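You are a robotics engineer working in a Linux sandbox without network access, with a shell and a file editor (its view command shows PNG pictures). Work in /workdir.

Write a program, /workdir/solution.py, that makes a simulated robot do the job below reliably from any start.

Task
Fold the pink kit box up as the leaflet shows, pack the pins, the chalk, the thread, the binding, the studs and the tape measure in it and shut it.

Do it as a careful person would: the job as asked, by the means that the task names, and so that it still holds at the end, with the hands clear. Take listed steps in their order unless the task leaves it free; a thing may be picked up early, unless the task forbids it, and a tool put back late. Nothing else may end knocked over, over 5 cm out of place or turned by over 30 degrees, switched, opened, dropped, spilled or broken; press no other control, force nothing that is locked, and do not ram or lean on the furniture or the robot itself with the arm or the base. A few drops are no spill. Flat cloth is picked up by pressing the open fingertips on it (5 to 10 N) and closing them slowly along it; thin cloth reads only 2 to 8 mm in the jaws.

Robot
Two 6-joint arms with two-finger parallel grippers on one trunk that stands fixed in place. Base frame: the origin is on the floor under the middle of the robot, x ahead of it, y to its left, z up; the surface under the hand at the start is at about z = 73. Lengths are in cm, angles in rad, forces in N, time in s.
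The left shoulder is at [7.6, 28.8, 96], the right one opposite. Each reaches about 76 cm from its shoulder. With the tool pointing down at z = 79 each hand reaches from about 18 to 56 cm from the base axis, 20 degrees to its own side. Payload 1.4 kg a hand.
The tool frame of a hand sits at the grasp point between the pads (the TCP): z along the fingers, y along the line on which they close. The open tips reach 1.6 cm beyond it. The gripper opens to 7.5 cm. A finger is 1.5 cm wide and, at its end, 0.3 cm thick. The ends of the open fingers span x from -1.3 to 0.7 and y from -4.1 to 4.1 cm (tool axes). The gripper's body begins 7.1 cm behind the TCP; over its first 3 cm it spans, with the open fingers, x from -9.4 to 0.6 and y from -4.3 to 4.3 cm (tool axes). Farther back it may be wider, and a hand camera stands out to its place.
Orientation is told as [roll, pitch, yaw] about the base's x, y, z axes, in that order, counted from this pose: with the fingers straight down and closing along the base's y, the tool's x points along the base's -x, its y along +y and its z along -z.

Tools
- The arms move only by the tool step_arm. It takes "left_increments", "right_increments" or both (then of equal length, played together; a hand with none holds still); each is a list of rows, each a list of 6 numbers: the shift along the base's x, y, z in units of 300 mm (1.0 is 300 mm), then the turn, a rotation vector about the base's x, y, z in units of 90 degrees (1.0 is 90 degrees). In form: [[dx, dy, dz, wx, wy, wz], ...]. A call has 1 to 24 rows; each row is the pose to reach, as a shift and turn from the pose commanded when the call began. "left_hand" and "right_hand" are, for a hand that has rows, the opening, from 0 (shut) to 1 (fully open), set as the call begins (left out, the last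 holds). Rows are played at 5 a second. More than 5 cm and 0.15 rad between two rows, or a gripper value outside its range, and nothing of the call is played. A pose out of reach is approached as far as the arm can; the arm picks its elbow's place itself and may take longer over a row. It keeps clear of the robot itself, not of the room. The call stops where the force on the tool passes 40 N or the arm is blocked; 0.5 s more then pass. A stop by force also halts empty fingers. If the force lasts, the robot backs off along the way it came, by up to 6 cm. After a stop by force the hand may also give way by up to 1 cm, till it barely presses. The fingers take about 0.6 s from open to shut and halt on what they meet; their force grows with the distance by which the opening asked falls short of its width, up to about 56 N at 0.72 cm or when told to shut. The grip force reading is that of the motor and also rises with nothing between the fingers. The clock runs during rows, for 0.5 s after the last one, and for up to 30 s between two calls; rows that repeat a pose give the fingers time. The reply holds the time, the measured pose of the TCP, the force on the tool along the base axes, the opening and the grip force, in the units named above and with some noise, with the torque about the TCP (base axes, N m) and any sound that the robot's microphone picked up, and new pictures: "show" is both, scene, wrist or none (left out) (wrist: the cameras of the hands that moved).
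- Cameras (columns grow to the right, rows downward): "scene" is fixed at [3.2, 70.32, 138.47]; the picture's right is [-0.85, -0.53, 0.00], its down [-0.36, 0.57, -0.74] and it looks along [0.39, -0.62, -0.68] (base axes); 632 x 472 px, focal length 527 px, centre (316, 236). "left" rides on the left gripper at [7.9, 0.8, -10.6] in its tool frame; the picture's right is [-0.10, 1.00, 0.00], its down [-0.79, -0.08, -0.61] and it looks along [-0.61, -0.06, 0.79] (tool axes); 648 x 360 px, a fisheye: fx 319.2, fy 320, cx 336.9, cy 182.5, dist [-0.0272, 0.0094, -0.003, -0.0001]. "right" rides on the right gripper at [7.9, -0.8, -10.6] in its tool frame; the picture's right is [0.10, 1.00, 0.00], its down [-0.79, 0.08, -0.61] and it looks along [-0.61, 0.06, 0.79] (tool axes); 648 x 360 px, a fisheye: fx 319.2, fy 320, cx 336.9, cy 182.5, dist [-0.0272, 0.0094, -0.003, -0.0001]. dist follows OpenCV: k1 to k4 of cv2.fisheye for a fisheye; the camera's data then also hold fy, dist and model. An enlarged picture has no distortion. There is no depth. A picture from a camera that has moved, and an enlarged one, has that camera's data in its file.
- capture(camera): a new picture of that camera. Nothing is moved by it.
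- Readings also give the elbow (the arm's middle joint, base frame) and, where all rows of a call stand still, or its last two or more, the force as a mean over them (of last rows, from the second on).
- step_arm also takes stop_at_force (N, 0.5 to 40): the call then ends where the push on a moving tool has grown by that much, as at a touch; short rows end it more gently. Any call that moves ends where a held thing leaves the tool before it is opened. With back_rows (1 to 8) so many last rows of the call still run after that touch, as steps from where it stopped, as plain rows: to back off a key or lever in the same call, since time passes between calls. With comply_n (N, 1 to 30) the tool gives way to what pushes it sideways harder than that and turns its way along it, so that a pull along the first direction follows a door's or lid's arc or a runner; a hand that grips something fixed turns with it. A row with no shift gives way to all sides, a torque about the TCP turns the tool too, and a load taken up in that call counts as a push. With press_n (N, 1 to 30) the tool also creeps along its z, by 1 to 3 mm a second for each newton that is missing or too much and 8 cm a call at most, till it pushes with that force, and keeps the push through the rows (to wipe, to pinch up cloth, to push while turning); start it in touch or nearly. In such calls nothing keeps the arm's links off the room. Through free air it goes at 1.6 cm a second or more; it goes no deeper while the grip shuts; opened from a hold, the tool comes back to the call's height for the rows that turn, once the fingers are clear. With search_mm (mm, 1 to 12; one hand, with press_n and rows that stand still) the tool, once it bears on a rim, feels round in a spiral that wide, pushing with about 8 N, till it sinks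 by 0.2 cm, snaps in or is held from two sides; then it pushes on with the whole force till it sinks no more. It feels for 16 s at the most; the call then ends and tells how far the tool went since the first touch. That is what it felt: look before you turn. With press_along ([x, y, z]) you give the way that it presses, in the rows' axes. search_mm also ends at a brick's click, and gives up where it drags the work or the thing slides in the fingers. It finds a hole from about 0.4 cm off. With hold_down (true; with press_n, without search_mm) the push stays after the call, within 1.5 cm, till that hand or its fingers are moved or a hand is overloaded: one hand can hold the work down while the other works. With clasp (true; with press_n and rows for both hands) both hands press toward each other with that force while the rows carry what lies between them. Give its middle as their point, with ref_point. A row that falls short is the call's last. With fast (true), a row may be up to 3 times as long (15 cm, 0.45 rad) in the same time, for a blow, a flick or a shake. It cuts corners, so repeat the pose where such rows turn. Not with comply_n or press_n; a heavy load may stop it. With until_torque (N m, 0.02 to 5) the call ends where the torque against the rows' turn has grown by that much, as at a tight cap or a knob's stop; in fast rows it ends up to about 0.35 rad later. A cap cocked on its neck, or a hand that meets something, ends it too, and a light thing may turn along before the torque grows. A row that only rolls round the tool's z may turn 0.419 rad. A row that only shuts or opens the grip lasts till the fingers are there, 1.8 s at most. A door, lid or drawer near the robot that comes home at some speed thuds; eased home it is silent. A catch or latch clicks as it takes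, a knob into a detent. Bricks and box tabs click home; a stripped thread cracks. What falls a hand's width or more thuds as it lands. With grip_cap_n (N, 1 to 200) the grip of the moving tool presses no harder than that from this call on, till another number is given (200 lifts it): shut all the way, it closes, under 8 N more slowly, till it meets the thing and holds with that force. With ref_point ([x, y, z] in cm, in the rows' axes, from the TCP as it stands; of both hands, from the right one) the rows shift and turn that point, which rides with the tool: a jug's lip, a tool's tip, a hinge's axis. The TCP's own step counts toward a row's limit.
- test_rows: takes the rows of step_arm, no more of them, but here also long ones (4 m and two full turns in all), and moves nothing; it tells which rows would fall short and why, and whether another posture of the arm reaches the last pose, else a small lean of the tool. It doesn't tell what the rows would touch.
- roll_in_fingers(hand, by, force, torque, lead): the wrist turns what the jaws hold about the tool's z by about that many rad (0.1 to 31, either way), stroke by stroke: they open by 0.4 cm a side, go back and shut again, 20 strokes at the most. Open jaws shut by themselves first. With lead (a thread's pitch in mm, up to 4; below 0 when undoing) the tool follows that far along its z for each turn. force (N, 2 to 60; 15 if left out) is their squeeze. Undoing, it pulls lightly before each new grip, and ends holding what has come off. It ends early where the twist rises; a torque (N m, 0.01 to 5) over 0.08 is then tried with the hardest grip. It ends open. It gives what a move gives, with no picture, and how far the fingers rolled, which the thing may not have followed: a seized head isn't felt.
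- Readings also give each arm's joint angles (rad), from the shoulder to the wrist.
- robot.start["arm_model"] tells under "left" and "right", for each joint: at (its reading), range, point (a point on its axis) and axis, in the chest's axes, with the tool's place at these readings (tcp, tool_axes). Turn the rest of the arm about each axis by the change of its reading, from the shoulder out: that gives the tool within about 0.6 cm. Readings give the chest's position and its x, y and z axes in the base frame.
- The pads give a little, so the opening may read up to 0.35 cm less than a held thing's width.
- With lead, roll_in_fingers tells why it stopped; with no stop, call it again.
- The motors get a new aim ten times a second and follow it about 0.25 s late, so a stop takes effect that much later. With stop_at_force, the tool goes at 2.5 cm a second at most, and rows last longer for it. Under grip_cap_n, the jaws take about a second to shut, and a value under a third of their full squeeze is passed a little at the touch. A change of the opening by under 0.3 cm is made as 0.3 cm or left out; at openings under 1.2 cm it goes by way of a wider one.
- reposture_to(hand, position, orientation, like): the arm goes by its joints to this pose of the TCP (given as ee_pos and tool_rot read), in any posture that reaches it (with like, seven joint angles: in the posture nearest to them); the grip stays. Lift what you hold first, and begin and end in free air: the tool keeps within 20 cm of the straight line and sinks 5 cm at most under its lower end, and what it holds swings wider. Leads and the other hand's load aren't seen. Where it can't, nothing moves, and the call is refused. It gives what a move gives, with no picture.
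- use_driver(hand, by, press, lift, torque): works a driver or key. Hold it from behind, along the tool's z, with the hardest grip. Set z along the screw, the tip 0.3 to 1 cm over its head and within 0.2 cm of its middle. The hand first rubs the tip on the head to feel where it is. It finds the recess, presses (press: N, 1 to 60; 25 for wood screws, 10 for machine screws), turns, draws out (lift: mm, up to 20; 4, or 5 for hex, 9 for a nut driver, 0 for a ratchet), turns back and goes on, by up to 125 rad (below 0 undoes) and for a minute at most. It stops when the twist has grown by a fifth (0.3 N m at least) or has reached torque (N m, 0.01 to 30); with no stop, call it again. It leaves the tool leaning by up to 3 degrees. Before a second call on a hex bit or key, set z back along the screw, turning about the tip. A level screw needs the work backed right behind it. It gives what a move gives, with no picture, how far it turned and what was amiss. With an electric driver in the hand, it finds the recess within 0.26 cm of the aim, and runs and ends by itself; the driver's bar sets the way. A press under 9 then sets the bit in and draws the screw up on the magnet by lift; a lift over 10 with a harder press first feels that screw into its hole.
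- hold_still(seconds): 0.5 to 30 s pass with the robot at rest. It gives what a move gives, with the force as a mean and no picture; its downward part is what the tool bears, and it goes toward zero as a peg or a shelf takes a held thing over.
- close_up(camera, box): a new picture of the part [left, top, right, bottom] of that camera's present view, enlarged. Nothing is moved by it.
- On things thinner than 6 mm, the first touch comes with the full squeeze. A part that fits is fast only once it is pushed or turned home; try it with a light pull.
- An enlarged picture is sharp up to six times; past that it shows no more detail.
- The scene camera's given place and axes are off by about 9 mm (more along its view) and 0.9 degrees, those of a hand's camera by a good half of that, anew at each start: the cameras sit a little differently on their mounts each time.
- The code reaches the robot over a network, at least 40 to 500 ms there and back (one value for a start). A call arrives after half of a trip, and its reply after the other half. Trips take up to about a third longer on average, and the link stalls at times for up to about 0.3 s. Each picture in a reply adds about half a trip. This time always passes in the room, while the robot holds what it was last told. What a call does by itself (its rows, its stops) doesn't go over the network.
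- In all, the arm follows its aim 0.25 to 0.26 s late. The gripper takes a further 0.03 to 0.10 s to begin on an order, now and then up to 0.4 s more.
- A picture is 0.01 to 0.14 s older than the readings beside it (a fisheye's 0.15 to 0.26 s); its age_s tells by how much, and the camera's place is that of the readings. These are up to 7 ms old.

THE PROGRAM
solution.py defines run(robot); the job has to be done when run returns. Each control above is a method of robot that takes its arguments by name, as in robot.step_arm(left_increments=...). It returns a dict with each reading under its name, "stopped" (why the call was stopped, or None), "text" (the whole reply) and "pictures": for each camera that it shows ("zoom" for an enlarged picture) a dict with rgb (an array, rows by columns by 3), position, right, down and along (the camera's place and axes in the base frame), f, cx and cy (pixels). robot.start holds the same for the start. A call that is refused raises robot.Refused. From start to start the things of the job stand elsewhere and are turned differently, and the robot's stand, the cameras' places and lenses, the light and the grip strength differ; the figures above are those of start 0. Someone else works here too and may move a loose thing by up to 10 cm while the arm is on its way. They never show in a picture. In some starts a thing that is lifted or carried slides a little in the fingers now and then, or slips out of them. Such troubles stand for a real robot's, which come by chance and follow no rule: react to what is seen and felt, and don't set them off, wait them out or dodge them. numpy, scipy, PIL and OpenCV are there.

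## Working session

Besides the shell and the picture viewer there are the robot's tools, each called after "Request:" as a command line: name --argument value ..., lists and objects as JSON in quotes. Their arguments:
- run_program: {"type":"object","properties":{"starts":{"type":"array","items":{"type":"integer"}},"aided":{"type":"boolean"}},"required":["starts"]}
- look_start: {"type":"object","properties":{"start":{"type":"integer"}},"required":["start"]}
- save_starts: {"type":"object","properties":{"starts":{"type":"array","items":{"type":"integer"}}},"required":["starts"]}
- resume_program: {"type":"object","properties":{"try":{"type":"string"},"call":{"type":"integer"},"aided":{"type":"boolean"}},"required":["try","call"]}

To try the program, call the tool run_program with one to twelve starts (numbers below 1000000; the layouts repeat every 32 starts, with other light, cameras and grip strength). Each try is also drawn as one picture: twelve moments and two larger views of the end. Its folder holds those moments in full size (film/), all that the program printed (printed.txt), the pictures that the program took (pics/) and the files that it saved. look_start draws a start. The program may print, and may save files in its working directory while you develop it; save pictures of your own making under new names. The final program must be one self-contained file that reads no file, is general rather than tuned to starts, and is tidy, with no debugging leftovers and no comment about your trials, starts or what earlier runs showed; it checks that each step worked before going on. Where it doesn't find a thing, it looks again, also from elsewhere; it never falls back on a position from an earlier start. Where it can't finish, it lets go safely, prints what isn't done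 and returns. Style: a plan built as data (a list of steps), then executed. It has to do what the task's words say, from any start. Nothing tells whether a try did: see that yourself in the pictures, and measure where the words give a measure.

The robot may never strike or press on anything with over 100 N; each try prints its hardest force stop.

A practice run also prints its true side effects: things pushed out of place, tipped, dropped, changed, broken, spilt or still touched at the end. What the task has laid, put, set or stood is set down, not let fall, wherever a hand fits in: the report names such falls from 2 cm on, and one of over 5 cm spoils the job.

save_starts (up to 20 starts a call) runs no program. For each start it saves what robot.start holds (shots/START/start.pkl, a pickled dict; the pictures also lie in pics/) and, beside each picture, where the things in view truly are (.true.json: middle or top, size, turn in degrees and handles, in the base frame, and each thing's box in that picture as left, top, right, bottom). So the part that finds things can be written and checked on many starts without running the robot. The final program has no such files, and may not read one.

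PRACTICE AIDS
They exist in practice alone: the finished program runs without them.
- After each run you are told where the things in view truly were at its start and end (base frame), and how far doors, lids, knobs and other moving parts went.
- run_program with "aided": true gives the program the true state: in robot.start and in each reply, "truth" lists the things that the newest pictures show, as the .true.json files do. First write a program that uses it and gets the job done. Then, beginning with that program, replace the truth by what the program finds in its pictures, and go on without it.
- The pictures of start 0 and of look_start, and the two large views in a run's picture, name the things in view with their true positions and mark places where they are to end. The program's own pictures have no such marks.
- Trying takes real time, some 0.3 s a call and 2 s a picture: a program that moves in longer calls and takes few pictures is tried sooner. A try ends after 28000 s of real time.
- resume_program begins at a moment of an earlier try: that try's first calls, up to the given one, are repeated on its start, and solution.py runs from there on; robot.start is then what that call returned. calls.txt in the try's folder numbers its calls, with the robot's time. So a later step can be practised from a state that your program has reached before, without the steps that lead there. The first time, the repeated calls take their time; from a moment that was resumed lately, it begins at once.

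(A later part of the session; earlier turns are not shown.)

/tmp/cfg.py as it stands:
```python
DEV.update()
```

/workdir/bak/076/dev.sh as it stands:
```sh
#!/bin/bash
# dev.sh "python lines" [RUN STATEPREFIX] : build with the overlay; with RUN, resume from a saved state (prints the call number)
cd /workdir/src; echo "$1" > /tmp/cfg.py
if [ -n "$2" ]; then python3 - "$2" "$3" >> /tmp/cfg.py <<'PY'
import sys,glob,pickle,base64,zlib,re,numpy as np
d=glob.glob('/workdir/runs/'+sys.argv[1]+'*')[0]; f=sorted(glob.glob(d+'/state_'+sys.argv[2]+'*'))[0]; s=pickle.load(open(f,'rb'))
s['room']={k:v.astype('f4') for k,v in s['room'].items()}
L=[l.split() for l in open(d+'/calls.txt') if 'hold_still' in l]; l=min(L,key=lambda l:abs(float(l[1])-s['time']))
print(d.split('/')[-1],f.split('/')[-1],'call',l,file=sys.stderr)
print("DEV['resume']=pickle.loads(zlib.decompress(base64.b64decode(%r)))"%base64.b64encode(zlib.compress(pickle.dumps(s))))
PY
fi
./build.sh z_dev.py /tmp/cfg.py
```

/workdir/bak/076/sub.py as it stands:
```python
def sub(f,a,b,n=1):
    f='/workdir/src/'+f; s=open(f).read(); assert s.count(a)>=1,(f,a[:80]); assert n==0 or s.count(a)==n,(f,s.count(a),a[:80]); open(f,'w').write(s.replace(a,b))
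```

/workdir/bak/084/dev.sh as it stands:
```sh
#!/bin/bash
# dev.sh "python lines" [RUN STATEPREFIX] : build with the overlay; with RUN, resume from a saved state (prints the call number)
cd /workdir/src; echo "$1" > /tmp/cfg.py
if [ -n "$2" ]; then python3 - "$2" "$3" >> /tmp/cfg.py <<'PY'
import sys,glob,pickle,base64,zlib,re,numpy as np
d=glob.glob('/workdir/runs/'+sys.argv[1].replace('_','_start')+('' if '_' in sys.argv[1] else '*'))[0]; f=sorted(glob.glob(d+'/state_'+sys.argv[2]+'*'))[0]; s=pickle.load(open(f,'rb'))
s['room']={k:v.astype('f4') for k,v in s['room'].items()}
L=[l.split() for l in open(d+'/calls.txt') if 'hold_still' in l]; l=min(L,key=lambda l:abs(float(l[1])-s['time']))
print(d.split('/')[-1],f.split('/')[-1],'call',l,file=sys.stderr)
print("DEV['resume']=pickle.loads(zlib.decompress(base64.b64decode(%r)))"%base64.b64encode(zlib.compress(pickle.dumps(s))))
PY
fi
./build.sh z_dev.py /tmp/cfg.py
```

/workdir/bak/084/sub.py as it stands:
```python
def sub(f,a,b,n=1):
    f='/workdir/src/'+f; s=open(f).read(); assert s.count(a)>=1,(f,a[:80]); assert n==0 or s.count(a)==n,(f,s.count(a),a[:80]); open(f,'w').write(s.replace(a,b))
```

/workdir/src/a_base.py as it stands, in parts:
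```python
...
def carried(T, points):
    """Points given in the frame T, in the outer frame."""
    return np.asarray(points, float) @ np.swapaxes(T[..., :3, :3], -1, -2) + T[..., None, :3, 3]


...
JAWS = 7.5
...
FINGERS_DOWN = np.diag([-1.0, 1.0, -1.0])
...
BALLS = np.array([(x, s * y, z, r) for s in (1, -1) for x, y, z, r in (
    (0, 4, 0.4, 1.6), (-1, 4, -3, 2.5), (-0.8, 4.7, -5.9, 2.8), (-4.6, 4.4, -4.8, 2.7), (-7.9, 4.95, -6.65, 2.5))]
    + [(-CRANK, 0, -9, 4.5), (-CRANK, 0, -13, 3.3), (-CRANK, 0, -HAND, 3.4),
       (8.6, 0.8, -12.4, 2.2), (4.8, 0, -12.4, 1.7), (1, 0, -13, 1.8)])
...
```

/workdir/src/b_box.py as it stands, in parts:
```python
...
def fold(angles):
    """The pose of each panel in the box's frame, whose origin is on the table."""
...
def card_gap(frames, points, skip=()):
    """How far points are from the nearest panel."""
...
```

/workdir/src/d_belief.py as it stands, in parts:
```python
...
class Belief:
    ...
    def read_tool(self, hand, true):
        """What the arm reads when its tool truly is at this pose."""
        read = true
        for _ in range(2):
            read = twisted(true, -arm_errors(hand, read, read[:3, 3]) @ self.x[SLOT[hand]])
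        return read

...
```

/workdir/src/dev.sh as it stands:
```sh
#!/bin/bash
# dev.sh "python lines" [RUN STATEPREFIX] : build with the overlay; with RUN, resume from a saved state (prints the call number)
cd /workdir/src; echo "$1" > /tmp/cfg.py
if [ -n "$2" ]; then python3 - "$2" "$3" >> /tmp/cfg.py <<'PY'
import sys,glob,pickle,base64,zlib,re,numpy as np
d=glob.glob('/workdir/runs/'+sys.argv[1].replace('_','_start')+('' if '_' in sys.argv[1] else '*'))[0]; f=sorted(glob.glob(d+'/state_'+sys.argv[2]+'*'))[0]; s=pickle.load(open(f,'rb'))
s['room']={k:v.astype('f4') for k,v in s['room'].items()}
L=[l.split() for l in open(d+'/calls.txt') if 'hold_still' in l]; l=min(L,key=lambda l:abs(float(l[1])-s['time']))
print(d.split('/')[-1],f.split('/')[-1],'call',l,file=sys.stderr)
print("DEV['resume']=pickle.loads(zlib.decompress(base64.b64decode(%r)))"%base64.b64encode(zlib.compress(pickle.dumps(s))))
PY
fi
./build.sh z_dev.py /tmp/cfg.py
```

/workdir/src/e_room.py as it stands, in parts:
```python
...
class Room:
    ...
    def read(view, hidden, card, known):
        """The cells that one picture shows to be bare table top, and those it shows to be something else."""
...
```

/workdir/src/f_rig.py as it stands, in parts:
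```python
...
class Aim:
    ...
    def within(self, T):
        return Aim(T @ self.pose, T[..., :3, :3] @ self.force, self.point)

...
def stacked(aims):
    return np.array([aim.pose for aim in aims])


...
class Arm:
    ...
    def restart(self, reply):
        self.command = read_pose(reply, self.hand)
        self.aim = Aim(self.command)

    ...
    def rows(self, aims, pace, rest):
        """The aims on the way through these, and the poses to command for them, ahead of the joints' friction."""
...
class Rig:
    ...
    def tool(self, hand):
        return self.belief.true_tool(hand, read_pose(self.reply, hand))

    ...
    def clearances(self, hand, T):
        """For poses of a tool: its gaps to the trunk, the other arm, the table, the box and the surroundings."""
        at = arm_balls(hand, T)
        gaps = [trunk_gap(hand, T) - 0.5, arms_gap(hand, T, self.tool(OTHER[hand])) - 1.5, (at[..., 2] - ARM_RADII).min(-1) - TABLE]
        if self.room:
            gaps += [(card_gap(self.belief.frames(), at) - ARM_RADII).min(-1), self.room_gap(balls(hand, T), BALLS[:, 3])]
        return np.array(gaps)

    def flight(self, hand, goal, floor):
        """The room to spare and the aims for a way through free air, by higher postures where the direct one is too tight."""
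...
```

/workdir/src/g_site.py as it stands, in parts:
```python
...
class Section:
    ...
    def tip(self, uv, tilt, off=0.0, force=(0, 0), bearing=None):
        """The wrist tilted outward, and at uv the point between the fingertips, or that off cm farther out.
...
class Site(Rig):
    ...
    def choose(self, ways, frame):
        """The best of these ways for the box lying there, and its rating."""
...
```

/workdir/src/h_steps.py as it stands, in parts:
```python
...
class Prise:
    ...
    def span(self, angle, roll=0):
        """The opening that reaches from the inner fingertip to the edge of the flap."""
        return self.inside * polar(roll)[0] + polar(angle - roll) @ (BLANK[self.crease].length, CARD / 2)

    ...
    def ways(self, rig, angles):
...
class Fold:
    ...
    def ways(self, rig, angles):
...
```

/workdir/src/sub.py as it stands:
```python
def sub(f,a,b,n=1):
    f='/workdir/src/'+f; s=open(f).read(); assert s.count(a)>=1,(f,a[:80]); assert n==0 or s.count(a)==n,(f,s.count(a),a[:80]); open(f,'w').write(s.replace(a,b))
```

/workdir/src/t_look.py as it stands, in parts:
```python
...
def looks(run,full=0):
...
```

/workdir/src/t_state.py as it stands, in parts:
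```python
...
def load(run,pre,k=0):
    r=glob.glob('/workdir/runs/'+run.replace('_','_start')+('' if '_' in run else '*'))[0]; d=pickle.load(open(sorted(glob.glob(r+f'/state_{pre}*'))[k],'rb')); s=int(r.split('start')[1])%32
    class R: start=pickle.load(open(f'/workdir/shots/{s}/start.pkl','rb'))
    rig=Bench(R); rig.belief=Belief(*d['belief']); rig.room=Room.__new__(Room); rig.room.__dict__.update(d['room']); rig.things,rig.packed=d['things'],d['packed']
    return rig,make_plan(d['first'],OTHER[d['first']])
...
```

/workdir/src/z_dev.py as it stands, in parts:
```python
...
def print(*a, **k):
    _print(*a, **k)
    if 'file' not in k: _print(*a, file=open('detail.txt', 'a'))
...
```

```bash
cd /workdir; src/dev.sh "DEV.update(once=1,trace=[23],only=('lid','back'),cams=('scene','left','right'),zooms=44,zoomhand=('left',),hands=HANDS)" 084_67 23_1774
```

```text
2440 ../solution.py084_start67 state_23_1774.4.pkl call ['738', '1774.4', 's', 'hold_still']
```

Request:
resume_program --try "084_start67" --call 738 --aided true

```text
start 67: the program ran to its end; ended at 1881 s after 105 calls; force stops 0; side effects: none; picture: runs/085_start67/film.png
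truly, at the start (base frame, cm): pink kit box middle [35.7, 22.5, 73.1], turned -50.0 degrees; pins middle [30.2, -7.4, 74.8], turned 30.0 degrees; pink kit box inside top [35.9, 22.6, 73.3], turned -50.0 degrees; chalk middle [42.8, -11.2, 74.7], turned 20.0 degrees; thread middle [38.2, -23.5, 74.8], turned 34.0 degrees; binding middle [46.8, -19.2, 74.8], turned 23.0 degrees; studs middle [38.8, -3.1, 74.8], turned 26.0 degrees; tape measure middle [34.4, -15.3, 74.8], turned 26.0 degrees; pink kit box front wall middle [27.6, 15.7, 73.1], turned to -0.0 degrees (shut 90.0, open 0.0); pink kit box right side middle [44.1, 12.5, 73.1], turned to 0.0 degrees (shut 90.0, open 0.0); pink kit box wall top middle [25.5, 14.0, 73.1], turned to -0.0 degrees (shut 90.0, open 0.0); pink kit box right front ear middle [35.8, 5.6, 73.1], turned to -0.0 degrees (shut 90.0, open 0.0); pink kit box inner wall middle [23.4, 12.3, 73.1], turned to -0.0 degrees (shut 90.0, open 0.0); pink kit box back wall middle [43.9, 29.3, 73.1], turned to -0.0 degrees (shut 90.0, open 0.0); pink kit box right back ear middle [52.2, 19.2, 73.1], turned to 0.0 degrees (shut 90.0, open 0.0); pink kit box left side middle [27.4, 32.6, 73.1], turned to 0.0 degrees (shut 90.0, open 0.0)
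truly, at the end (base frame, cm): pink kit box middle [32.1, 14.9, 73.1], turned 10.0 degrees; pins middle [26.5, 11.0, 74.2], turned 100.0 degrees; pink kit box inside top [32.0, 15.1, 73.3], turned 10.0 degrees; chalk middle [37.0, 19.9, 74.1], turned 100.0 degrees; thread middle [38.5, 13.3, 74.2], turned 100.0 degrees; binding middle [25.2, 17.9, 74.2], turned 100.0 degrees; studs middle [32.7, 11.8, 74.2], turned -115.0 degrees; tape measure middle [31.3, 18.2, 74.2], turned -115.0 degrees; pink kit box wall top middle [33.5, 7.2, 78.0], turned to 78.7 degrees (shut 90.0, open 0.0); pink kit box lid flap middle [27.6, 39.4, 84.4], turned to 58.0 degrees (shut 90.0, open 0.0); pink kit box inner wall middle [33.4, 7.6, 75.7], turned to 100.3 degrees (shut 90.0, open 0.0); pink kit box front wall middle [33.6, 6.9, 75.6], turned to 89.5 degrees (shut 90.0, open 0.0); pink kit box left front ear middle [25.8, 5.8, 75.6], turned to 89.8 degrees (shut 90.0, open 0.0); pink kit box left side middle [21.5, 13.0, 75.6], turned to 88.6 degrees (shut 90.0, open 0.0); pink kit box right side middle [42.5, 16.8, 75.6], turned to 90.3 degrees (shut 90.0, open 0.0); pink kit box lid middle [28.6, 33.6, 77.8], turned to 37.5 degrees (shut 90.0, open 0.0)
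truly, parts that move: pink kit box front wall turns from 90 (shut) to 0 (open) degrees: -0 at the start, -0.2 to 90.7 on the way, 89.5 at the end; pink kit box right side turns from 90 (shut) to 0 (open) degrees: 0 at the start, 0 to 144.4 on the way, 90.3 at the end; pink kit box wall top turns from 90 (shut) to 0 (open) degrees: -0 at the start, -0.8 to 81 on the way, 78.7 at the end; pink kit box right front ear turns from 90 (shut) to 0 (open) degrees: -0 at the start, -19.2 to 154.8 on the way, 89.6 at the end; pink kit box inner wall turns from 90 (shut) to 0 (open) degrees: -0 at the start, -0 to 125.8 on the way, 100.3 at the end; pink kit box back wall turns from 90 (shut) to 0 (open) degrees: -0 at the start, -2.1 to 0.4 on the way, 0 at the end; pink kit box right back ear turns from 90 (shut) to 0 (open) degrees: 0 at the start, -19.5 to 154.5 on the way, 92.4 at the end; pink kit box left side turns from 90 (shut) to 0 (open) degrees: 0 at the start, 0 to 143.1 on the way, 88.6 at the end
stopped
cpu 12
```

```bash
cd /workdir; W=230 ./det 085_67; ls runs/085_start67/z*; cat pz
```

```text
1776 == 23 raising the back wall ([0, 0], 1, 0) 0.4
1789 see r 0.91 (33,15,9) e[0.5 -0.1 -0.8] wt=88/79
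1790 * hold:1422 [-0.5 0.2] 10.0 rbe=90 l: F[2 0 1] w3.01 off[0.2 0. 0.1] r: F[0 1 1] w0.04 off[-0.1 -0.1 0. ]
1795 * hold:1423 [-0.5 0.2] 10.0 bw=0 rbe=90 l: F[2 0 1] w3.01 off[0.2 0. 0.1] r: F[1 0 11] w0.0 off[-0.3 -0.2 -0.1]
1799 see l 0.94 (33,15,9) e[0.5 -0.1 -0.7] wt=88/79
1801 * take:1258 [-0.5 0.2] 10.0 l=-0 lf=58 l: F[-1 0 0] w3.32 off[-0.1 0. 0.1] r: F[1 0 10] w0.0 off[-0.3 -0.2 -0.1]
1804 * take:1259 [-0.5 0.2] 10.0 l=-0 lf=58 l: F[1 1 -1] w3.32 off[0. 0.1 0. ] r: F[2 0 12] w0.0 off[-0.3 -0.2 -0.1]
1805 * take:1260 [-0.5 0.2] 10.0 l=-0 lf=57 l: F[1 0 0] w1.45 off[-0.1 0.1 0. ] r: F[-1 0 11] w0.0 off[-0.3 -0.2 -0.1]
1808 * take:1261 [-0.5 0.3] 10.0 l=0 lf=82 l: F[1 2 -1] w0.22 off[-0. -0. 0.1] r: F[1 0 10] w0.0 off[-0.3 -0.2 -0.1]
1812 * lift:2013 [-0.4 0.3] 9.0 2 l=59 lf=51 l: F[0 1 -2] w0.22 off[0.1 -0.5 -0.9] r: F[1 -1 12] w0.0 off[-0.2 -0.1 0. ]
1828 * wait15 [-0.4 0.3] 9.0 2 l=58 lf=51 l: F[-2 1 -4] w0.22 off[0.1 -0.5 -0.8]
1832 * lift:2015 [-0.4 0.5] 10.0 l=33 lf=55 l: F[1 -1 1] w0.22 off[-0.3 -0.3 -0. ] r: F[1 0 11] w0.0 off[-0.2 -0. -0.1]
1834 * lift:2016 [-0.4 0.5] 10.0 l=29 lf=55 l: F[-1 -1 1] w3.01 off[-0.3 -0.1 -0. ] r: F[1 -1 11] w0.0 off[-0.2 -0. -0.1]
1836 * lift:2017 [-0.4 0.5] 10.0 rbe=90 lf=55 l: F[-1 1 -1] w3.01 off[-0. -0.1 0.2] r: F[0 0 10] w0.0 off[-0.2 -0. -0.1]
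1836 see ls 0.95 (33,15,10) e[0.4 -0.3 -0.5] wt=89/79 bw=8/0? l=19/29
1842 * perf:1999 [-0.4 0.4] 10.0 l=28 lf=55 l: F[0 1 0] w0.0 off[0. 0.2 -0.1] r: F[0 0 12] w0.0 off[-0.2 -0. -0.1]
1852 * perf:2000 [-0.4 0.4] 10.0 rbe=92 lbe=88 l: F[-1 1 0] w0.0 off[-0. -0. -0.] r: F[1 0 10] w0.0 off[-0.3 -0. -0.1]
1866 * wait12 [-0.4 0.4] 10.0 rbe=92 l: F[0 2 0] w0.0 off[0. -0.1 -0. ]
1869 * perf:2002 [-0.4 0.4] 10.0 l=38 lf=58 l: F[1 -1 0] w0.0 off[0.2 -0.1 0. ] r: F[0 0 10] w0.0 off[-0.3 -0. -0.1]
1872 * perf:2003 [-0.4 0.4] 10.0 rbe=92 lf=58 l: F[0 0 -1] w0.0 off[0.1 -0.2 -0. ] r: F[0 0 11] w0.0 off[-0.3 -0. -0.1]
1875 * lift:1433 [-0.4 0.4] 10.0 l=38 lf=58 l: F[0 -1 0] w0.0 off[0.1 -0.2 -0. ] r: F[0 -1 -1] w0.04 off[-0.2 -0. -0.2]
1875 see rs 0.87 !rbe7/18 (33,15,9) e[0.4 -0.2 -0.6] wt=88/79 bw=12/0? l=23/38 lbe=76/88?
stopped
cpu 12
runs/085_start67/z01801_1258.png
runs/085_start67/z01804_1259.png
runs/085_start67/z01805_1260.png
runs/085_start67/z01808_1261.png
runs/085_start67/z01812_2013.png
runs/085_start67/z01832_2015.png
runs/085_start67/z01834_2016.png
runs/085_start67/z01836_2017.png
runs/085_start67/z01842_1999.png
runs/085_start67/z01852_2000.png
runs/085_start67/z01869_2002.png
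runs/085_start67/z01872_2003.png
#!/usr/bin/env python3
# pz FILE... : tile any pictures into /tmp/a.png (2 or 3 a row)
import sys,cv2,os,numpy as np
if os.path.exists('/tmp/a.png'): os.remove('/tmp/a.png')
ims=[]; n=int(os.environ.get('N',2)); W=int(os.environ.get('S',640))
for f in sys.argv[1:]:
    i=cv2.imread(f); H=W*3//4; s=min(W/i.shape[1],H/len(i)); i=cv2.resize(i,None,fx=s,fy=s,interpolation=cv2.INTER_AREA)[:H,:W]; i=cv2.copyMakeBorder(i,0,H-len(i),0,W-i.shape[1],0); cv2.putText(i,f.split('/')[-1][:-4],(5,20),0,.6,(0,255,0),2); ims.append(i)
ims+=[0*ims[0]]*(-len(ims)%n); cv2.imwrite('/tmp/a.png',np.vstack([np.hstack(ims[i:i+n]) for i in range(0,len(ims),n)]))
```

```bash
cd /workdir/runs/085_start67; N=3 S=520 ../../pz z01801_1258.png z01812_2013.png z01836_2017.png z01842_1999.png z01852_2000.png z01872_2003.png; ls pics | tail -30 | tr '\n' ' '
```

```text
885_scene.json 885_scene.png 886_left.json 886_left.png 887_right.json 887_right.png 888_scene.json 888_scene.png 889_zoom.json 889_zoom.png 891_scene.json 891_scene.png 892_left.json 892_left.png 893_right.json 893_right.png 894_scene.json 894_scene.png 895_zoom.json 895_zoom.png 897_scene.json 897_scene.png 898_left.json 898_left.png 899_right.json 899_right.png 900_right.json 900_right.png 901_scene.json 901_scene.png 
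```

View /tmp/a.png

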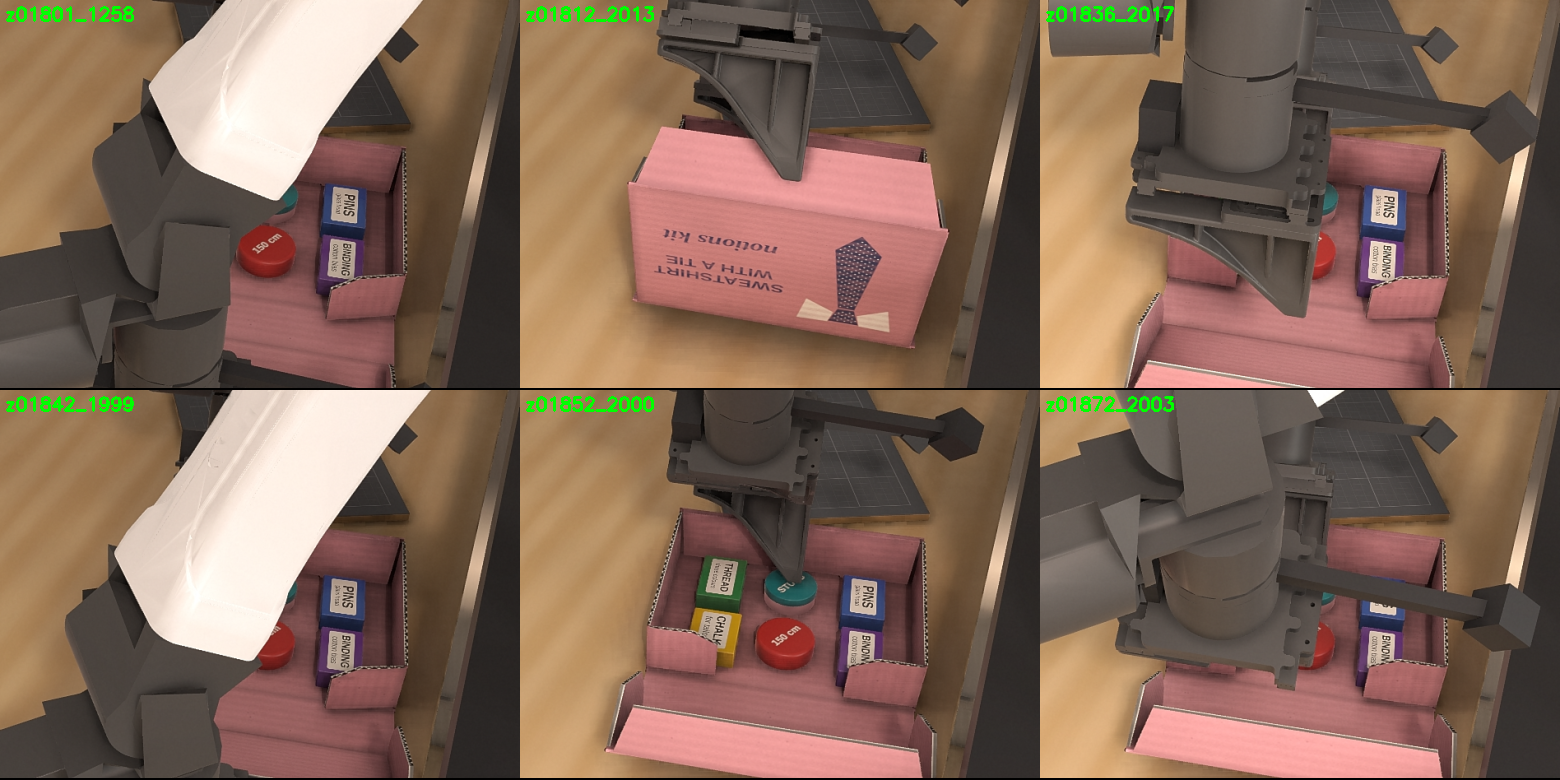

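```bash
cd /workdir; cat > /tmp/tl.py <<'E'
import sys,pickle,glob
d=glob.glob('/workdir/runs/'+sys.argv[1].replace('_','_start'))[0]; a,b=float(sys.argv[2]),float(sys.argv[3]); names=sys.argv[4:]
f=open(d+'/looks.pkl','rb')
while True:
    try: t,bb,s,dd,aa,T,S=pickle.load(f)
    except EOFError: break
    if a<=t<=b: print(round(t),[x[0]['camera'][0] for x in s],*[f"{n}={T.get(n,{}).get('now')}@{S.get(n,0):.0f}" for n in names])
E
python3 /tmp/tl.py 084_67 800 945 'left back ear' 'left side' 'right back ear'; ./det 084_67 810 925; grep -n "" runs/084_start67/calls.txt | awk '$2>870 && $2<925' | cut -c1-120
```

```text
814 ['l', 'r'] left back ear=85.8@814 left side=88.6@814 right back ear=-7.8@783
827 ['r'] left back ear=85.8@827 left side=88.6@819 right back ear=-7.8@827
837 ['l'] left back ear=85.8@837 left side=88.6@819 right back ear=-7.8@837
875 ['l', 'r'] left back ear=85.8@875 left side=88.6@819 right back ear=90.0@875
895 ['l'] left back ear=85.8@895 left side=88.7@895 right back ear=90.0@895
915 ['l', 's'] left back ear=85.8@915 left side=90.1@915 right back ear=90.0@913
923 ['l'] left back ear=71.0@923 left side=90.1@923 right back ear=90.0@923
941 ['l'] left back ear=71.2@941 left side=90.1@941 right back ear=90.0@941
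814 see lr 0.86 !rs14/33 (43,39,-164) e[0.6 -0.4 -0.9] lbe=86/86
819 == 10 turning in the right back ear (-1, 155) 2.0
827 see r 0.80 (43,39,-164) e[0.7 -0.4 -1.2]
837 see l 0.99 (43,39,-164) e[0.7 -0.3 -1.1]
875 see lr 0.91 (43,39,-164) e[0.7 -0.3 -1.1] rbe=90/90
877 slide ('left side', -10) [42.5 38.7 -164.1] [60.5 22.7 -290.1]
895 see l 0.97 (43,39,-164) e[0.9 -0.4 -0.8]
915 see ls 0.96 (60,23,71) e[0.8 -0.8 -0.9] ls=90/90
916 == 11 lifting the left wing ([-10.2, 22.0], -1, 0) 2.0
923 see l 0.98 (60,23,71) e[0.8 -0.8 -0.3] lbe=89/71
348:348 870.5 s step_arm
349:349 872.3 s step_arm
350:350 874.8 s step_arm
351:351 874.8 s capture
352:352 875.0 s capture
353:353 877.1 s hold_still
354:354 889.7 s step_arm
355:355 894.8 s step_arm
356:356 894.9 s capture
357:357 896.5 s step_arm
358:358 898.7 s step_arm
359:359 900.2 s step_arm
360:360 902.3 s step_arm
361:361 903.5 s step_arm
362:362 909.0 s step_arm
363:363 910.2 s step_arm
364:364 911.3 s step_arm
365:365 912.9 s step_arm
366:366 914.6 s step_arm
367:367 914.7 s capture
368:368 914.9 s capture
369:369 916.4 s hold_still
370:370 921.9 s step_arm
371:371 923.1 s step_arm
372:372 923.2 s capture
373:373 924.8 s step_arm
```

```bash
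cd /workdir; cat src/t_state.py; cat src/e_room.py; cat src/d_belief.py | sed -n 1,400p
```

```text
# load(run, prefix) -> offline rig at a saved state
import pickle,time,sys,glob
exec(''.join(open(f).read() for f in sorted(glob.glob('/workdir/src/[a-k]_*.py'))))
np.set_printoptions(precision=2,suppress=True,linewidth=200)
def load(run,pre,k=0):
    r=glob.glob('/workdir/runs/'+run.replace('_','_start')+('' if '_' in run else '*'))[0]; d=pickle.load(open(sorted(glob.glob(r+f'/state_{pre}*'))[k],'rb')); s=int(r.split('start')[1])%32
    class R: start=pickle.load(open(f'/workdir/shots/{s}/start.pkl','rb'))
    rig=Bench(R); rig.belief=Belief(*d['belief']); rig.room=Room.__new__(Room); rig.room.__dict__.update(d['room']); rig.things,rig.packed=d['things'],d['packed']
    return rig,make_plan(d['first'],OTHER[d['first']])
def explain(rig,way,frame=None):
    frame=rig.frame if frame is None else frame
    for h in HANDS:
        for a in getattr(way,h):
            a=a.within(frame); e=rig.belief.x[SLOT[h]]; q=joints(h,a.pose)-e[:6]; c=a.command(h)-e[:6]; rm=lambda q:np.minimum(q-LIMITS[0],LIMITS[1]-q)
            print(h,a.pose[:3,3].round(0),'room',rm(q).min().round(2),'j',rm(q).argmin()+1,'cmd',rm(c).min().round(2),'j',rm(c).argmin()+1,'trunk',trunk_gap(h,a.pose).round(1),'room',rig.room_gap(balls(h,a.pose),BALLS[:,3]).round(1),'lean',norm(chain(h,c+e[:6])[0][:3,3]-a.pose[:3,3]).round(1))
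    if len(way.hold): print('stance',rig.find_stance(way,rig.belief.angles,frame)[0])

# ---------------------------------------------------------------- the table and what is on it

@dataclass(frozen=True)
class Thing:
    """Something to pack: its size, its colour as log_colour gives it, and its place in the box."""
    size: tuple
    round: bool
    colour: tuple
    slot: tuple


THINGS = {
    'pins': Thing((5.4, 3.6, 1.8), False, (-0.35, 0.53), (-6.1, -3.2)),
    'chalk': Thing((5.0, 4.0, 1.7), False, (0.28, -1.25), (5.85, 3.7)),
    'thread': Thing((5.6, 3.8, 1.9), False, (-0.5, -0.53), (5.95, -3.2)),
    'binding': Thing((5.4, 3.4, 1.8), False, (0.48, 0.55), (-6.2, 3.7)),
    'studs': Thing((4.5, 4.5, 1.8), True, (-0.65, -0.02), (-0.1, -3.2)),
    'tape measure': Thing((4.8, 4.8, 1.8), True, (1.15, -0.12), (-0.3, 3.7))}
GREY = np.array([0.08, -0.06])
BOARD = 0.9

CELL, CORNER = 0.5, np.array([-10.0, -70.0])
PLANE = np.stack(np.meshgrid(CORNER[0] + CELL * np.arange(220), CORNER[1] + CELL * np.arange(320), TABLE, indexing='ij'), -1)[:, :, 0]


def painted(polygons):
    """A map of the table's cells that lie in any of these convex polygons."""
    mask = np.zeros(PLANE.shape[:2], np.uint8)
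    for polygon in polygons:
        cells = ((np.asarray(polygon)[:, :2] - CORNER) / CELL)[:, ::-1]
        cv2.fillConvexPoly(mask, cv2.convexHull(np.round(16 * cells).astype(np.int32)), 1, shift=4)
    return mask > 0


def signed_distance(mask):
    return CELL * (ndimage.distance_transform_edt(~mask) - ndimage.distance_transform_edt(mask))


def grown(mask, by):
    """The mask widened by so many cm, or narrowed if that is negative."""
    return signed_distance(mask) <= by if mask.any() else mask


def lookup(chart, points):
    cells = np.moveaxis((points[..., :2] - CORNER) / CELL, -1, 0)
    return ndimage.map_coordinates(chart, cells, order=1, mode='nearest')


def outlines(frames):
    return [carried(T, [(*corner, 0) for corner in BLANK[name].outline]) for T, name in zip(frames, PANELS)]


def likely_spots(view, image, angles, near, count=4):
    """The spots at which the box, folded like this, best matches the pink in a picture."""
    evidence = np.nan_to_num(sample(image, view.project(PLANE)) - 0.5).astype(np.float32)
    middle = np.array(PLANE.shape[:2]) // 2
    matches = []
    for yaw in range(-180, 180, 4):
        shapes = [view.origin + (p - view.origin) * (view.origin[2] - TABLE) / (view.origin[2] - p[:, 2:])
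                  for p in outlines(lying((*near, yaw)) @ fold(angles))]
        shadow = painted([p[:, :2] - near + PLANE[tuple(middle)][:2] for p in shapes]).astype(np.uint8)
        kernel = (shadow - 0.5 * (cv2.dilate(shadow, np.ones((9, 9))) - shadow)).astype(np.float32)
        scores = cv2.filter2D(evidence, -1, kernel, borderType=cv2.BORDER_CONSTANT)
        matches.append((scores.max(), *PLANE[np.unravel_index(scores.argmax(), scores.shape)][:2], yaw))
    spots = []
    for _, *spot in sorted(matches, reverse=True):
        if all(abs(wrap(spot[2] - other[2])) > 20 for other in spots):
            spots.append(np.array(spot))
    return spots[:count]


def thing_corners(thing, spot, foot):
    rim = polar(np.arange(0, 360, 15)) if thing.round else np.array([(1, 1), (1, -1), (-1, -1), (-1, 1)])
    return carried(lying(spot), [(*xy, foot + z) for xy in rim * thing.size[:2] / 2 for z in (0, thing.size[2])])


def find_thing(view, thing, foot_at):
    """Fit a thing to each patch of its colour; a list of (miss in cm, spot, height of its foot)."""
    *colours, bright = log_colour(view.rgb)
    colours, hue = np.stack(colours, -1) - GREY, thing.colour - GREY
    strength, aside = colours @ hue / (hue @ hue), abs(colours @ (unit(hue)[::-1] * (1, -1)))
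    shaded_pink = (colours[..., 0] > 0.3) & (abs(colours[..., 1]) < 0.2) & ((colours[..., 0] < 0.75) | (bright < 4.2))
    mask = ndimage.binary_opening((strength > 0.62) & (aside < 0.17) & ~shaded_pink, np.ones((2, 2)))
    mask = ndimage.binary_dilation(mask, iterations=12, mask=(strength > 0.48) & (aside < 0.24) & ~shaded_pink)
    labels, count = ndimage.label(ndimage.binary_dilation(mask, iterations=3))
    ways, grid, fits = polar(np.arange(0, 360, 10)), PLANE[::2, ::2].reshape(-1, 3) + 2 * UP, []
    grid_pixels = view.project(grid)
    for label in 1 + np.argsort(-np.bincount(labels[mask], minlength=count + 1)[1:])[:3]:
        pixels = np.argwhere(mask & (labels == label))[:, ::-1]
        if len(pixels) < 25 or not view.shows(pixels).all():
            continue
        extents = (pixels @ ways.T).max(0) + 0.5
        place = grid[norm(grid_pixels - (pixels.min(0) + pixels.max(0)) / 2).argmin()]
        if norm(place[:2]) > 80 or unit(view.origin - place)[2] < 0.35:
            continue
        foot, scale = foot_at(place), norm(place - view.origin) / view.focal[0]

        def misses(spot):
            """The patch should reach as far as the whole thing, but its sides may be too dark to show their colour."""
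            reach = view.project(thing_corners(thing, spot, foot)) @ ways.T - extents
            top, whole = reach[1::2].max(0), reach.max(0)
            return scale * (0.85 * (np.maximum(top, 0) + np.minimum(whole, 0)) + 0.15 * whole)

        fit = min((least_squares(misses, (*place[:2], yaw), loss='cauchy', f_scale=0.12, x_scale=(1, 1, 20), max_nfev=20)
                   for yaw in ((0,) if thing.round else (0, 45, 90, 135))), key=lambda fit: fit.cost)
        if norm(fit.x[:2] - place[:2]) < 4:
            fits.append((abs(fit.fun).mean(), fit.x, foot))
    return sorted(fits, key=lambda fit: fit[0])


class Room:
    """Maps of the table top, of the board on it, and of everything taller."""

    def __init__(self, sights, frames, places):
        card = painted(outlines(frames))
        wood, other = np.zeros((2, *card.shape), bool)
        for view, hidden in sights:
            bare, cluttered = self.read(view, hidden, card, wood)
            wood, other = wood | bare, other | cluttered
        tray = painted([places] if len(places) else [])
        self.board = grown(grown(~wood & ~grown(card, 0.5) & grown(tray, 8), -2), 2) | grown(tray, 3)
        table = painted([PLANE[wood | self.board | painted(outlines(frames)[:1])]])
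        before = np.logical_or.accumulate(table[::-1])[::-1] & ~np.logical_or.accumulate(grown(table, -3))
        tall = grown(grown((other | ~table) & ~wood & ~card & ~before & ~grown(self.board, 1), -1.5), 1.5)
        self.to_edge = -signed_distance(table)
        self.to_board = signed_distance(self.board)
        self.to_tall = signed_distance(tall)

    @staticmethod
    def read(view, hidden, card, known):
        """The cells that one picture shows to be bare table top, and those it shows to be something else."""
        pixels = view.project(PLANE)
        red, blue, bright = (sample(np.where(hidden, np.nan, layer), pixels) for layer in log_colour(view.rgb))
        seen = (unit(view.origin - PLANE)[..., 2] > 0.4) & (bright > 4.6)
        around = (grown(card, 6) | known) & ~grown(card, 1)
        wooden = seen & around & (red > 0.1) & (red < 0.4) & (blue < -0.18)
        if wooden.sum() < 100:
            return np.zeros_like(card), np.zeros_like(card)
        alike = (abs(red - np.median(red[wooden])) < 0.07) & (abs(blue - np.median(blue[wooden])) < 0.085)
        labels, count = ndimage.label(grown(seen & alike & (np.hypot(*np.gradient(bright)) < 0.12), -1.5))
        areas, beside, old = (np.bincount(labels[mask], minlength=count + 1) for mask in (labels > 0, around, known))
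        table = (areas > 0) & ((areas > 2000) & (beside > 50) | (old > areas / 2))
        return grown(table[labels], 2), (bright > 4.6) & ~alike

    def gap(self, middles, radii, load):
        """The gap between balls and the surroundings, with things of this height on the board."""
        over_board = np.maximum(lookup(self.to_board, middles), middles[..., 2] - TABLE - BOARD - load)
        return (np.minimum(lookup(self.to_tall, middles), over_board) - radii).min(-1)


# ---------------------------------------------------------------- the estimate

def finger_outline():
    """Points, directions and outward sides along the open fingers' edges, as the hand's camera sees them."""
    outer = np.array([(0.6, 0.27, 1.6), (0.6, 0.5, 0.6), (0.6, 0.6, -0.7), (0.6, 1.28, -2.4), (0.6, 2.17, -4.4)])
    inner = np.array([(-0.64, 0.07, 1.6), (-1.34, 0.02, 0.55), (-2.3, 0.06, -0.5), (-3.35, 0.15, -1.65), (-4.6, 0.25, -2.9)])
    rows = [np.array([a + (b - a) * t + Y * JAWS / 2, unit(b - a), Y * side]) * (1, s, 1)
            for s in (1, -1) for line, side in ((outer, 1), (inner, -1))
            for a, b in zip(line, line[1:]) for t in (0.2, 0.5, 0.8)]
    return np.moveaxis(rows, 1, 0)


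def state_layout():
    """Where each unknown lies in the state, and how uncertain it is at first."""
    spreads = {'scene': [0.8] * 3 + [0.015] * 3, 'box': [0.0] * (3 + len(CREASES))}
    for hand in HANDS:
        offsets, sags, base = [0.035] * 6, [0.001, 0.002, 0.005, 0.005], [0.4] * 3 + [0.012] * 2
        spreads[hand] = offsets + sags + base + [0.006] * 3 + [0.003] * 6
        spreads[hand, 'mount'] = [0.5] * 3 + [0.008] * 3
    ends = np.cumsum([len(s) for s in spreads.values()])
    return {key: np.arange(end - len(s), end) for (key, s), end in zip(spreads.items(), ends)}, np.concatenate(list(spreads.values()))


SLOT, FIRST_SPREAD = state_layout()
FIRST_GUESS = np.zeros(len(FIRST_SPREAD))
FIRST_GUESS[[SLOT[hand][6:10] for hand in HANDS]] = 0.001, 0.001, 0.011, 0.011
FINGER_OUTLINE = finger_outline()


def arm_errors(hand, T, about):
    """The twist (rows) about a point that each unknown of an arm (columns) gives to its tool.

    The unknowns: joint offsets, sag under the arm's weight, the base's shift and tilt, link lengths, joint play.
    """
    tool, points, axes = chain(hand, joints(hand, T))
    turns = np.concatenate([np.cross(axes, about - points), axes], -1)
    links = np.diff(points[1:5], axis=0)
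    masses = np.r_[points[1:4] + links / 2, points[4] + np.outer((2, 8), tool[:3, 2])]
    loads = np.triu(dot(axes[1:5, None], np.cross(masses - points[1:5, None], -UP))) @ LINK_MASS * 0.0981
    tilts = np.c_[np.cross([X, Y], about - points[0]), [X, Y]]
    return np.r_[turns, turns[1:5] * loads[:, None], np.eye(3, 6), tilts, links @ np.eye(3, 6), turns].T


@dataclass
class Belief:
    """A Kalman filter over the errors of both arms and all cameras, the box's place and its creases' angles."""
    x: np.ndarray = field(default_factory=FIRST_GUESS.copy)
    P: np.ndarray = field(default_factory=lambda: np.diag(FIRST_SPREAD ** 2))

    def copy(self):
        return Belief(self.x.copy(), self.P.copy())

    @property
    def spot(self):
        return self.x[SLOT['box'][:3]]

    @property
    def angles(self):
        return dict(zip(CREASES, self.x[SLOT['box'][3:]]))

    def frames(self):
        return lying(self.spot) @ fold(self.angles)

    def reset(self, slots, values, spreads):
        self.x[slots] = values
        self.P[slots], self.P[:, slots] = 0, 0
        self.P[slots, slots] = np.square(spreads)

    def expect(self, angles, spread=6):
        self.reset(SLOT['box'][[3 + CREASES.index(crease) for crease in angles]], list(angles.values()), spread)

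    def supposing(self, angles):
        guess = self.copy()
        guess.expect(angles, 8)
        return guess

    def expect_spot(self, spot, shift=1.0, turn=3.0):
        self.reset(SLOT['box'][:3], spot, (shift, shift, turn))

    def loosen(self, shift, turn, bend):
        """The box may have moved, and the creases that have been worked may have given."""
        slots = SLOT['box']
        self.P[slots, slots] += np.square([shift, shift, turn] + [bend if abs(a) > 4 else 0.2 * bend for a in self.angles.values()])

    def arm_moved(self, hand, travel):
        """The play in the joints changes as they travel."""
        slots, kept = SLOT[hand][-6:], np.exp(-travel / 0.6)
        self.x[slots] *= kept
        self.P[slots] *= kept
        self.P[:, slots] *= kept
        self.P[slots, slots] += (1 - kept ** 2) * FIRST_SPREAD[slots] ** 2

    def true_tool(self, hand, read):
        return twisted(read, arm_errors(hand, read, read[:3, 3]) @ self.x[SLOT[hand]])

    def read_tool(self, hand, true):
        """What the arm reads when its tool truly is at this pose."""
        read = true
        for _ in range(2):
            read = twisted(true, -arm_errors(hand, read, read[:3, 3]) @ self.x[SLOT[hand]])
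        return read

    def camera_errors(self, view, tool):
        """The twist of a camera about its own place, as a linear map of the state."""
        errors = np.zeros((6, len(self.x)))
        if view.camera == 'scene':
            errors[:, SLOT['scene']] = np.eye(6)
        else:
            errors[:, SLOT[view.camera]] = arm_errors(view.camera, tool, view.origin)
            errors[:, SLOT[view.camera, 'mount']] = np.kron(np.eye(2), tool[:3, :3])
        return errors

    def true_view(self, view, tool):
        return replace(view, at=twisted(view.at, self.camera_errors(view, tool) @ self.x))

    def absorb(self, image, predict, mapping, noise, widest=40):
        """Fit the state to edges in an image, from coarse to fine; return which of them agree, and which are in view.

        predict() gives the edges' pixels, normals and slopes by the quantities that mapping draws from the state.
        """
        start, gain = self.x.copy(), self.P @ mapping.T
        prior = mapping @ gain
        for shrink in (1, 0.6, 0.35, 0.2, 0.1, 0, 0):
            pixels, normals, slopes, blur = predict()
            reach = np.maximum(3, shrink * np.minimum(3.5 * np.sqrt(dot(slopes @ prior, slopes)), widest))
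            offsets, found, in_view = find_falls(image, pixels, normals, reach)
            wanted, misses, scale = offsets + slopes @ (mapping @ (self.x - start)), offsets, np.hypot(blur, reach / 3)
            for _ in range(4):
                weights = found / (1 + (misses / scale) ** 2) / (noise * scale) ** 2
                information = slopes.T * weights @ slopes
                blend = np.linalg.inv(np.eye(len(prior)) + information @ prior)
                pull = blend @ (slopes.T * weights @ wanted)
                misses = wanted - slopes @ (prior @ pull)
            self.x = start + gain @ pull
        self.P = self.P - gain @ blend @ information @ gain.T
        self.P = (self.P + self.P.T) / 2
        return found & in_view & (abs(misses) < 1.5 * scale), in_view

    def see_fingers(self, view, tool):
        """Learn from the open fingers how a hand's camera sits on its mount."""
        slots, seat = SLOT[view.camera, 'mount'], np.linalg.inv(tool) @ view.at
        points = FINGER_OUTLINE[0]

        def predict():
            mounted = replace(view, at=twisted(seat, self.x[slots]))
            pixels, normals = mounted.normals(*FINGER_OUTLINE)
            slopes = mounted.slopes(points, normals)
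            return pixels, normals, -np.c_[slopes, np.cross(points - mounted.origin, slopes)], 0

        darkness = np.clip((135 - cv2.GaussianBlur(view.rgb.max(-1).astype(np.float32), (0, 0), 0.7)) / 65, 0, 1)
        self.absorb(darkness, predict, np.eye(len(self.x))[slots], 0.6)

    def see_box(self, view, tool, image):
        """Learn from the card's edges where the box is, how it is folded, and where the camera truly is.

        Return for each panel how many points of its edges agree with the picture, and how many are in view.
        """
        errors, panels = self.camera_errors(view, tool), []
        hinges = np.array([(*BLANK[name].hinge, 0) for name in CREASES])
        axes = np.cross([(*BLANK[name].outward, 0) for name in CREASES], UP)

        def predict():
            true, frames = replace(view, at=twisted(view.at, errors @ self.x)), self.frames()
            chosen, points, pixels, normals = card_edges(true, frames)
            panels[:], slopes = RIM_PANEL[chosen], true.slopes(points, normals)
            pivots = dot(frames[:, :3, :3], np.r_[[0 * UP], hinges][:, None]) + frames[:, :3, 3]
            turns = dot(frames[:, :3, :3], np.r_[[UP], axes][:, None])
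            swings = np.radians(dot(np.cross(turns, points[:, None] - pivots), slopes[:, None]))
            swings[:, 1:] *= RIDES[RIM_PANEL[chosen]]
            by_camera = -np.c_[slopes, np.cross(points - true.origin, slopes)]
            return pixels, normals, np.c_[by_camera, slopes[:, :2], swings], 0.04 * norm(slopes)

        verdicts = self.absorb(image, predict, np.r_[errors, np.eye(len(self.x))[SLOT['box']]], 2.0)
        return np.array([np.bincount(np.array(panels, int), verdict, len(PANELS)) for verdict in verdicts])



@dataclass(frozen=True)
class Shot:
    """A picture, the pose read for the tool that carries its camera, the pixels that the robot hides, and the pink."""
    view: View
    tool: np.ndarray
    hidden: np.ndarray
    pink: np.ndarray

    @cached_property
    def patches(self):
        """The connected patches of pink, numbered from 1."""
        return ndimage.label(self.pink > 0.5)[0]

    @cached_property
    def wood(self):
        red, blue, _ = log_colour(self.view.rgb)
        return (self.pink < 0.5) & (red > 0.05) & (blue < -0.15) & (blue > -0.7)

    def overlap(self, belief):
        """The area where the believed card is pink; and that where it is bare table, or the pink goes on beyond it."""
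        true = belief.true_view(self.view, self.tool)
        drawn = true.silhouette(belief.frames())
        touched = np.bincount(self.patches[drawn], minlength=self.patches.max() + 1) > 20
        pink = touched[self.patches] & (self.patches > 0)
        pixel = (norm(true.origin - (*belief.spot[:2], TABLE)) / true.focal[0]) ** 2
        return pixel * np.array([(drawn & pink).sum(), np.where(drawn, self.wood, pink).sum()])


@dataclass(frozen=True)
class Fit:
    """A guess and what pictures make of it.

    For each panel: how many edge points agree with them and how many show; and the areas that do and do not match.
    """
    guess: Belief
    belief: Belief
    agree: np.ndarray
    shown: np.ndarray
    matched: float
    unmatched: float

    @classmethod
    def of(cls, guess, shots):
        belief = guess.copy()
        edges = sum(belief.see_box(shot.view, shot.tool, shot.pink) for shot in shots)
        return cls(guess, belief, *edges, *sum(shot.overlap(belief) for shot in shots))

    @classmethod
    def best(cls, guesses, shots):
        """The best fit among guesses, of which the first is the likeliest."""
        first, *others = (cls.of(guess, shots) for guess in guesses)
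        return max([first] + [fit for fit in others if fit.score > first.score + 3], key=lambda fit: fit.score)

    @property
    def score(self):
        return 1.6 * self.agree.sum() - 0.6 * self.shown.sum() + 0.3 * (self.matched - self.unmatched)

    @property
    def cover(self):
        return self.matched / max(self.matched + self.unmatched, 30)

    @property
    def share(self):
        return self.agree.sum() / max(self.shown.sum(), 40)

    def holds(self, share, cover, points=0):
        return self.share >= share and self.cover >= cover and self.agree.sum() >= points

    def mended(self, shots):
        """Where the edges of what turns on a crease do not agree, try out all angles of that crease."""
        fit = self
        for crease, rides in zip(CREASES, RIDES.T):
            if fit.shown[rides].sum() > 10 and fit.agree[rides].sum() < 0.5 * fit.shown[rides].sum():
                other = Fit.best([fit.guess.supposing({crease: angle}) for angle in range(0, 115, 14)], shots)
                agreeing = other.agree[rides].sum() > max(8, 0.65 * other.shown[rides].sum())
                if agreeing and other.score > fit.score + 8 and other.holds(0.6, 0.88):
                    fit = other
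        return fit
```

```bash
cd /workdir; python3 - <<'E'
exec(open('src/sub.py').read())
import os; os.chdir('src')
sub('t_state.py',"    return rig,make_plan","""    rig.reply=dict(rig.reply)
    for h,a in d['arms'].items():
        T=a['aim']['pose']; rig.reply[h+'_ee_pos']=T[:3,3]; rig.reply[h+'_tool_rot']=Rotation.from_matrix(T[:3,:3]@FINGERS_DOWN).as_euler('xyz'); rig.arms[h].restart(rig.reply)
    return rig,make_plan""")
E
cat > /tmp/f1.py <<'E'
exec(open('/workdir/src/t_state.py').read())
rig,plan=load('084_67','11_0916')
r,way=rig.choose(plan[11].ways(rig,rig.belief.angles),rig.frame)
section=way.choice; self=plan[11]; rest=0; span=self.span(rest); width=min(JAWS,span+1.3); landing=span-self.inside+.8-width
goal=section.tip((landing,7),2.5,-width/2).within(rig.frame).pose
sp,path=rig.flight('left',goal,3); print(sp,len(path))
P=np.r_[[rig.tool('left')],stacked(path)]
g=rig.clearances('left',P)
for T,c in zip(P,g.T):
    L=np.linalg.inv(rig.frame)@T; b=carried(L,BALLS[:,:3]); cg=card_gap(fold(rig.belief.angles),b)-BALLS[:,3]
    print(L[:3,3].round(1),L[:3,2].round(2),c.round(1),cg.argmin())
E
python3 /tmp/f1.py
```

```text
1.182007877301006 18
[-11.3   2.6  10. ] [-0.   -0.16 -0.99] [27.3 34.3  8.   4.  10.3] 0
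[-11.4   3.2  10. ] [ 0.   -0.15 -0.99] [26.8 34.2  8.   4.  10.3] 0
[-11.5   3.9  10. ] [ 0.   -0.14 -0.99] [26.3 34.1  8.   4.  10. ] 0
[-11.5   4.7  10. ] [ 0.01 -0.13 -0.99] [25.7 34.   8.   4.   9.6] 0
[-11.6   5.5  10. ] [ 0.01 -0.12 -0.99] [25.  33.9  8.   3.8  9.2] 0
[-11.7   6.3  10. ] [ 0.01 -0.11 -0.99] [24.3 33.8  7.9  3.5  8.7] 0
[-11.7   7.3  10. ] [ 0.01 -0.11 -0.99] [23.6 33.8  7.9  3.3  8.3] 0
[-11.8   8.2   9.9] [ 0.01 -0.1  -1.  ] [22.8 33.8  7.8  3.2  8. ] 0
[-11.8   9.2   9.8] [ 0.02 -0.09 -1.  ] [22.  33.8  7.8  3.3  7.6] 0
[-11.8  10.3   9.8] [ 0.02 -0.08 -1.  ] [21.1 33.8  7.7  3.6  7.4] 0
[-11.9  11.4   9.7] [ 0.02 -0.07 -1.  ] [20.2 33.9  7.6  4.1  7.3] 0
[-11.9  12.6   9.6] [ 0.02 -0.06 -1.  ] [19.2 34.   7.5  4.8  7.2] 0
[-11.9  13.8   9.4] [ 0.03 -0.05 -1.  ] [18.2 34.1  7.3  5.6  7.1] 0
[-11.9  15.1   9.3] [ 0.03 -0.04 -1.  ] [17.2 34.2  7.2  6.6  7. ] 0
[-12.   16.4   9.2] [ 0.03 -0.04 -1.  ] [16.1 34.3  7.   7.1  7.2] 5
[-12.   17.7   9. ] [ 0.04 -0.03 -1.  ] [15.1 34.5  6.9  7.   7.7] 5
[-12.   19.1   8.8] [ 0.04 -0.02 -1.  ] [13.9 34.7  6.7  6.9  8.1] 5
[-11.9  20.5   8.7] [ 0.04 -0.01 -1.  ] [12.8 35.   6.5  6.7  7.8] 5
[-11.9  22.    8.5] [ 0.04  0.   -1.  ] [11.7 35.3  6.3  6.5  6.6] 5
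```

```bash
cd /workdir; cat >> /tmp/f1.py <<'E'
print(way.choice, rig.belief.spot)
a=rig.arms['left']; print(len(a.rows([replace(x,pose=rig.belief.read_tool('left',x.pose)) for x in path],3.6,2)[0]))
E
python3 /tmp/f1.py | tail -2; grep -E "^l (91|92)" runs/084_start67/free.txt; cat pv; ./pv 084_67 367 368 372
```

```text
Section(origin=(np.float64(-10.2), np.float64(22.0)), outward=(-1, 0), facing=-1, pitch=0) [  59.99   23.42 -288.85]
20
l 923 -0.74 0.15 -0.34 -0.05 0.02 -0.81 0.05 0.09 -0.15 0.36 0.52 1.84 0.83 1.63 0.0
l 925 0.33 -0.23 0.05 -0.14 -0.01 -0.57 0.16 0.05 -0.32 0.36 0.64 1.92 0.65 1.64 0.0
#!/usr/bin/env python3
# pv RUN name... : tile pictures of a run (prefix match) into /tmp/a.png
import sys,glob,cv2,os,numpy as np
if os.path.exists('/tmp/a.png'): os.remove('/tmp/a.png')
d=glob.glob('/workdir/runs/'+sys.argv[1].replace('_','_start')+('' if '_' in sys.argv[1] else '*'))[0]; ims=[]
for a in sys.argv[2:]:
    for f in sorted(glob.glob(f'{d}/pics/{a}*.png')):
        i=cv2.imread(f); i=cv2.resize(i,(648,int(648*len(i)/i.shape[1]))); i=i[:360] if len(i)<=360 else cv2.copyMakeBorder(cv2.resize(i,(482,360)),0,0,0,166,0); cv2.putText(i,f.split('/')[-1][:-4],(5,20),0,.6,(0,255,0),2); ims.append(i)
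ims+=[0*ims[0]]*(len(ims)%2); cv2.imwrite('/tmp/a.png',np.vstack([np.hstack(ims[i:i+2]) for i in range(0,len(ims),2)]))Traceback (most recent call last):
  File "/workdir/./pv", line 9, in <module>
    ims+=[0*ims[0]]*(len(ims)%2); cv2.imwrite('/tmp/a.png',np.vstack([np.hstack(ims[i:i+2]) for i in range(0,len(ims),2)]))
            ~~~^^^
IndexError: list index out of range
```

View /tmp/a.png

```text
The path /tmp/a.png does not exist. Please provide a valid path.
```

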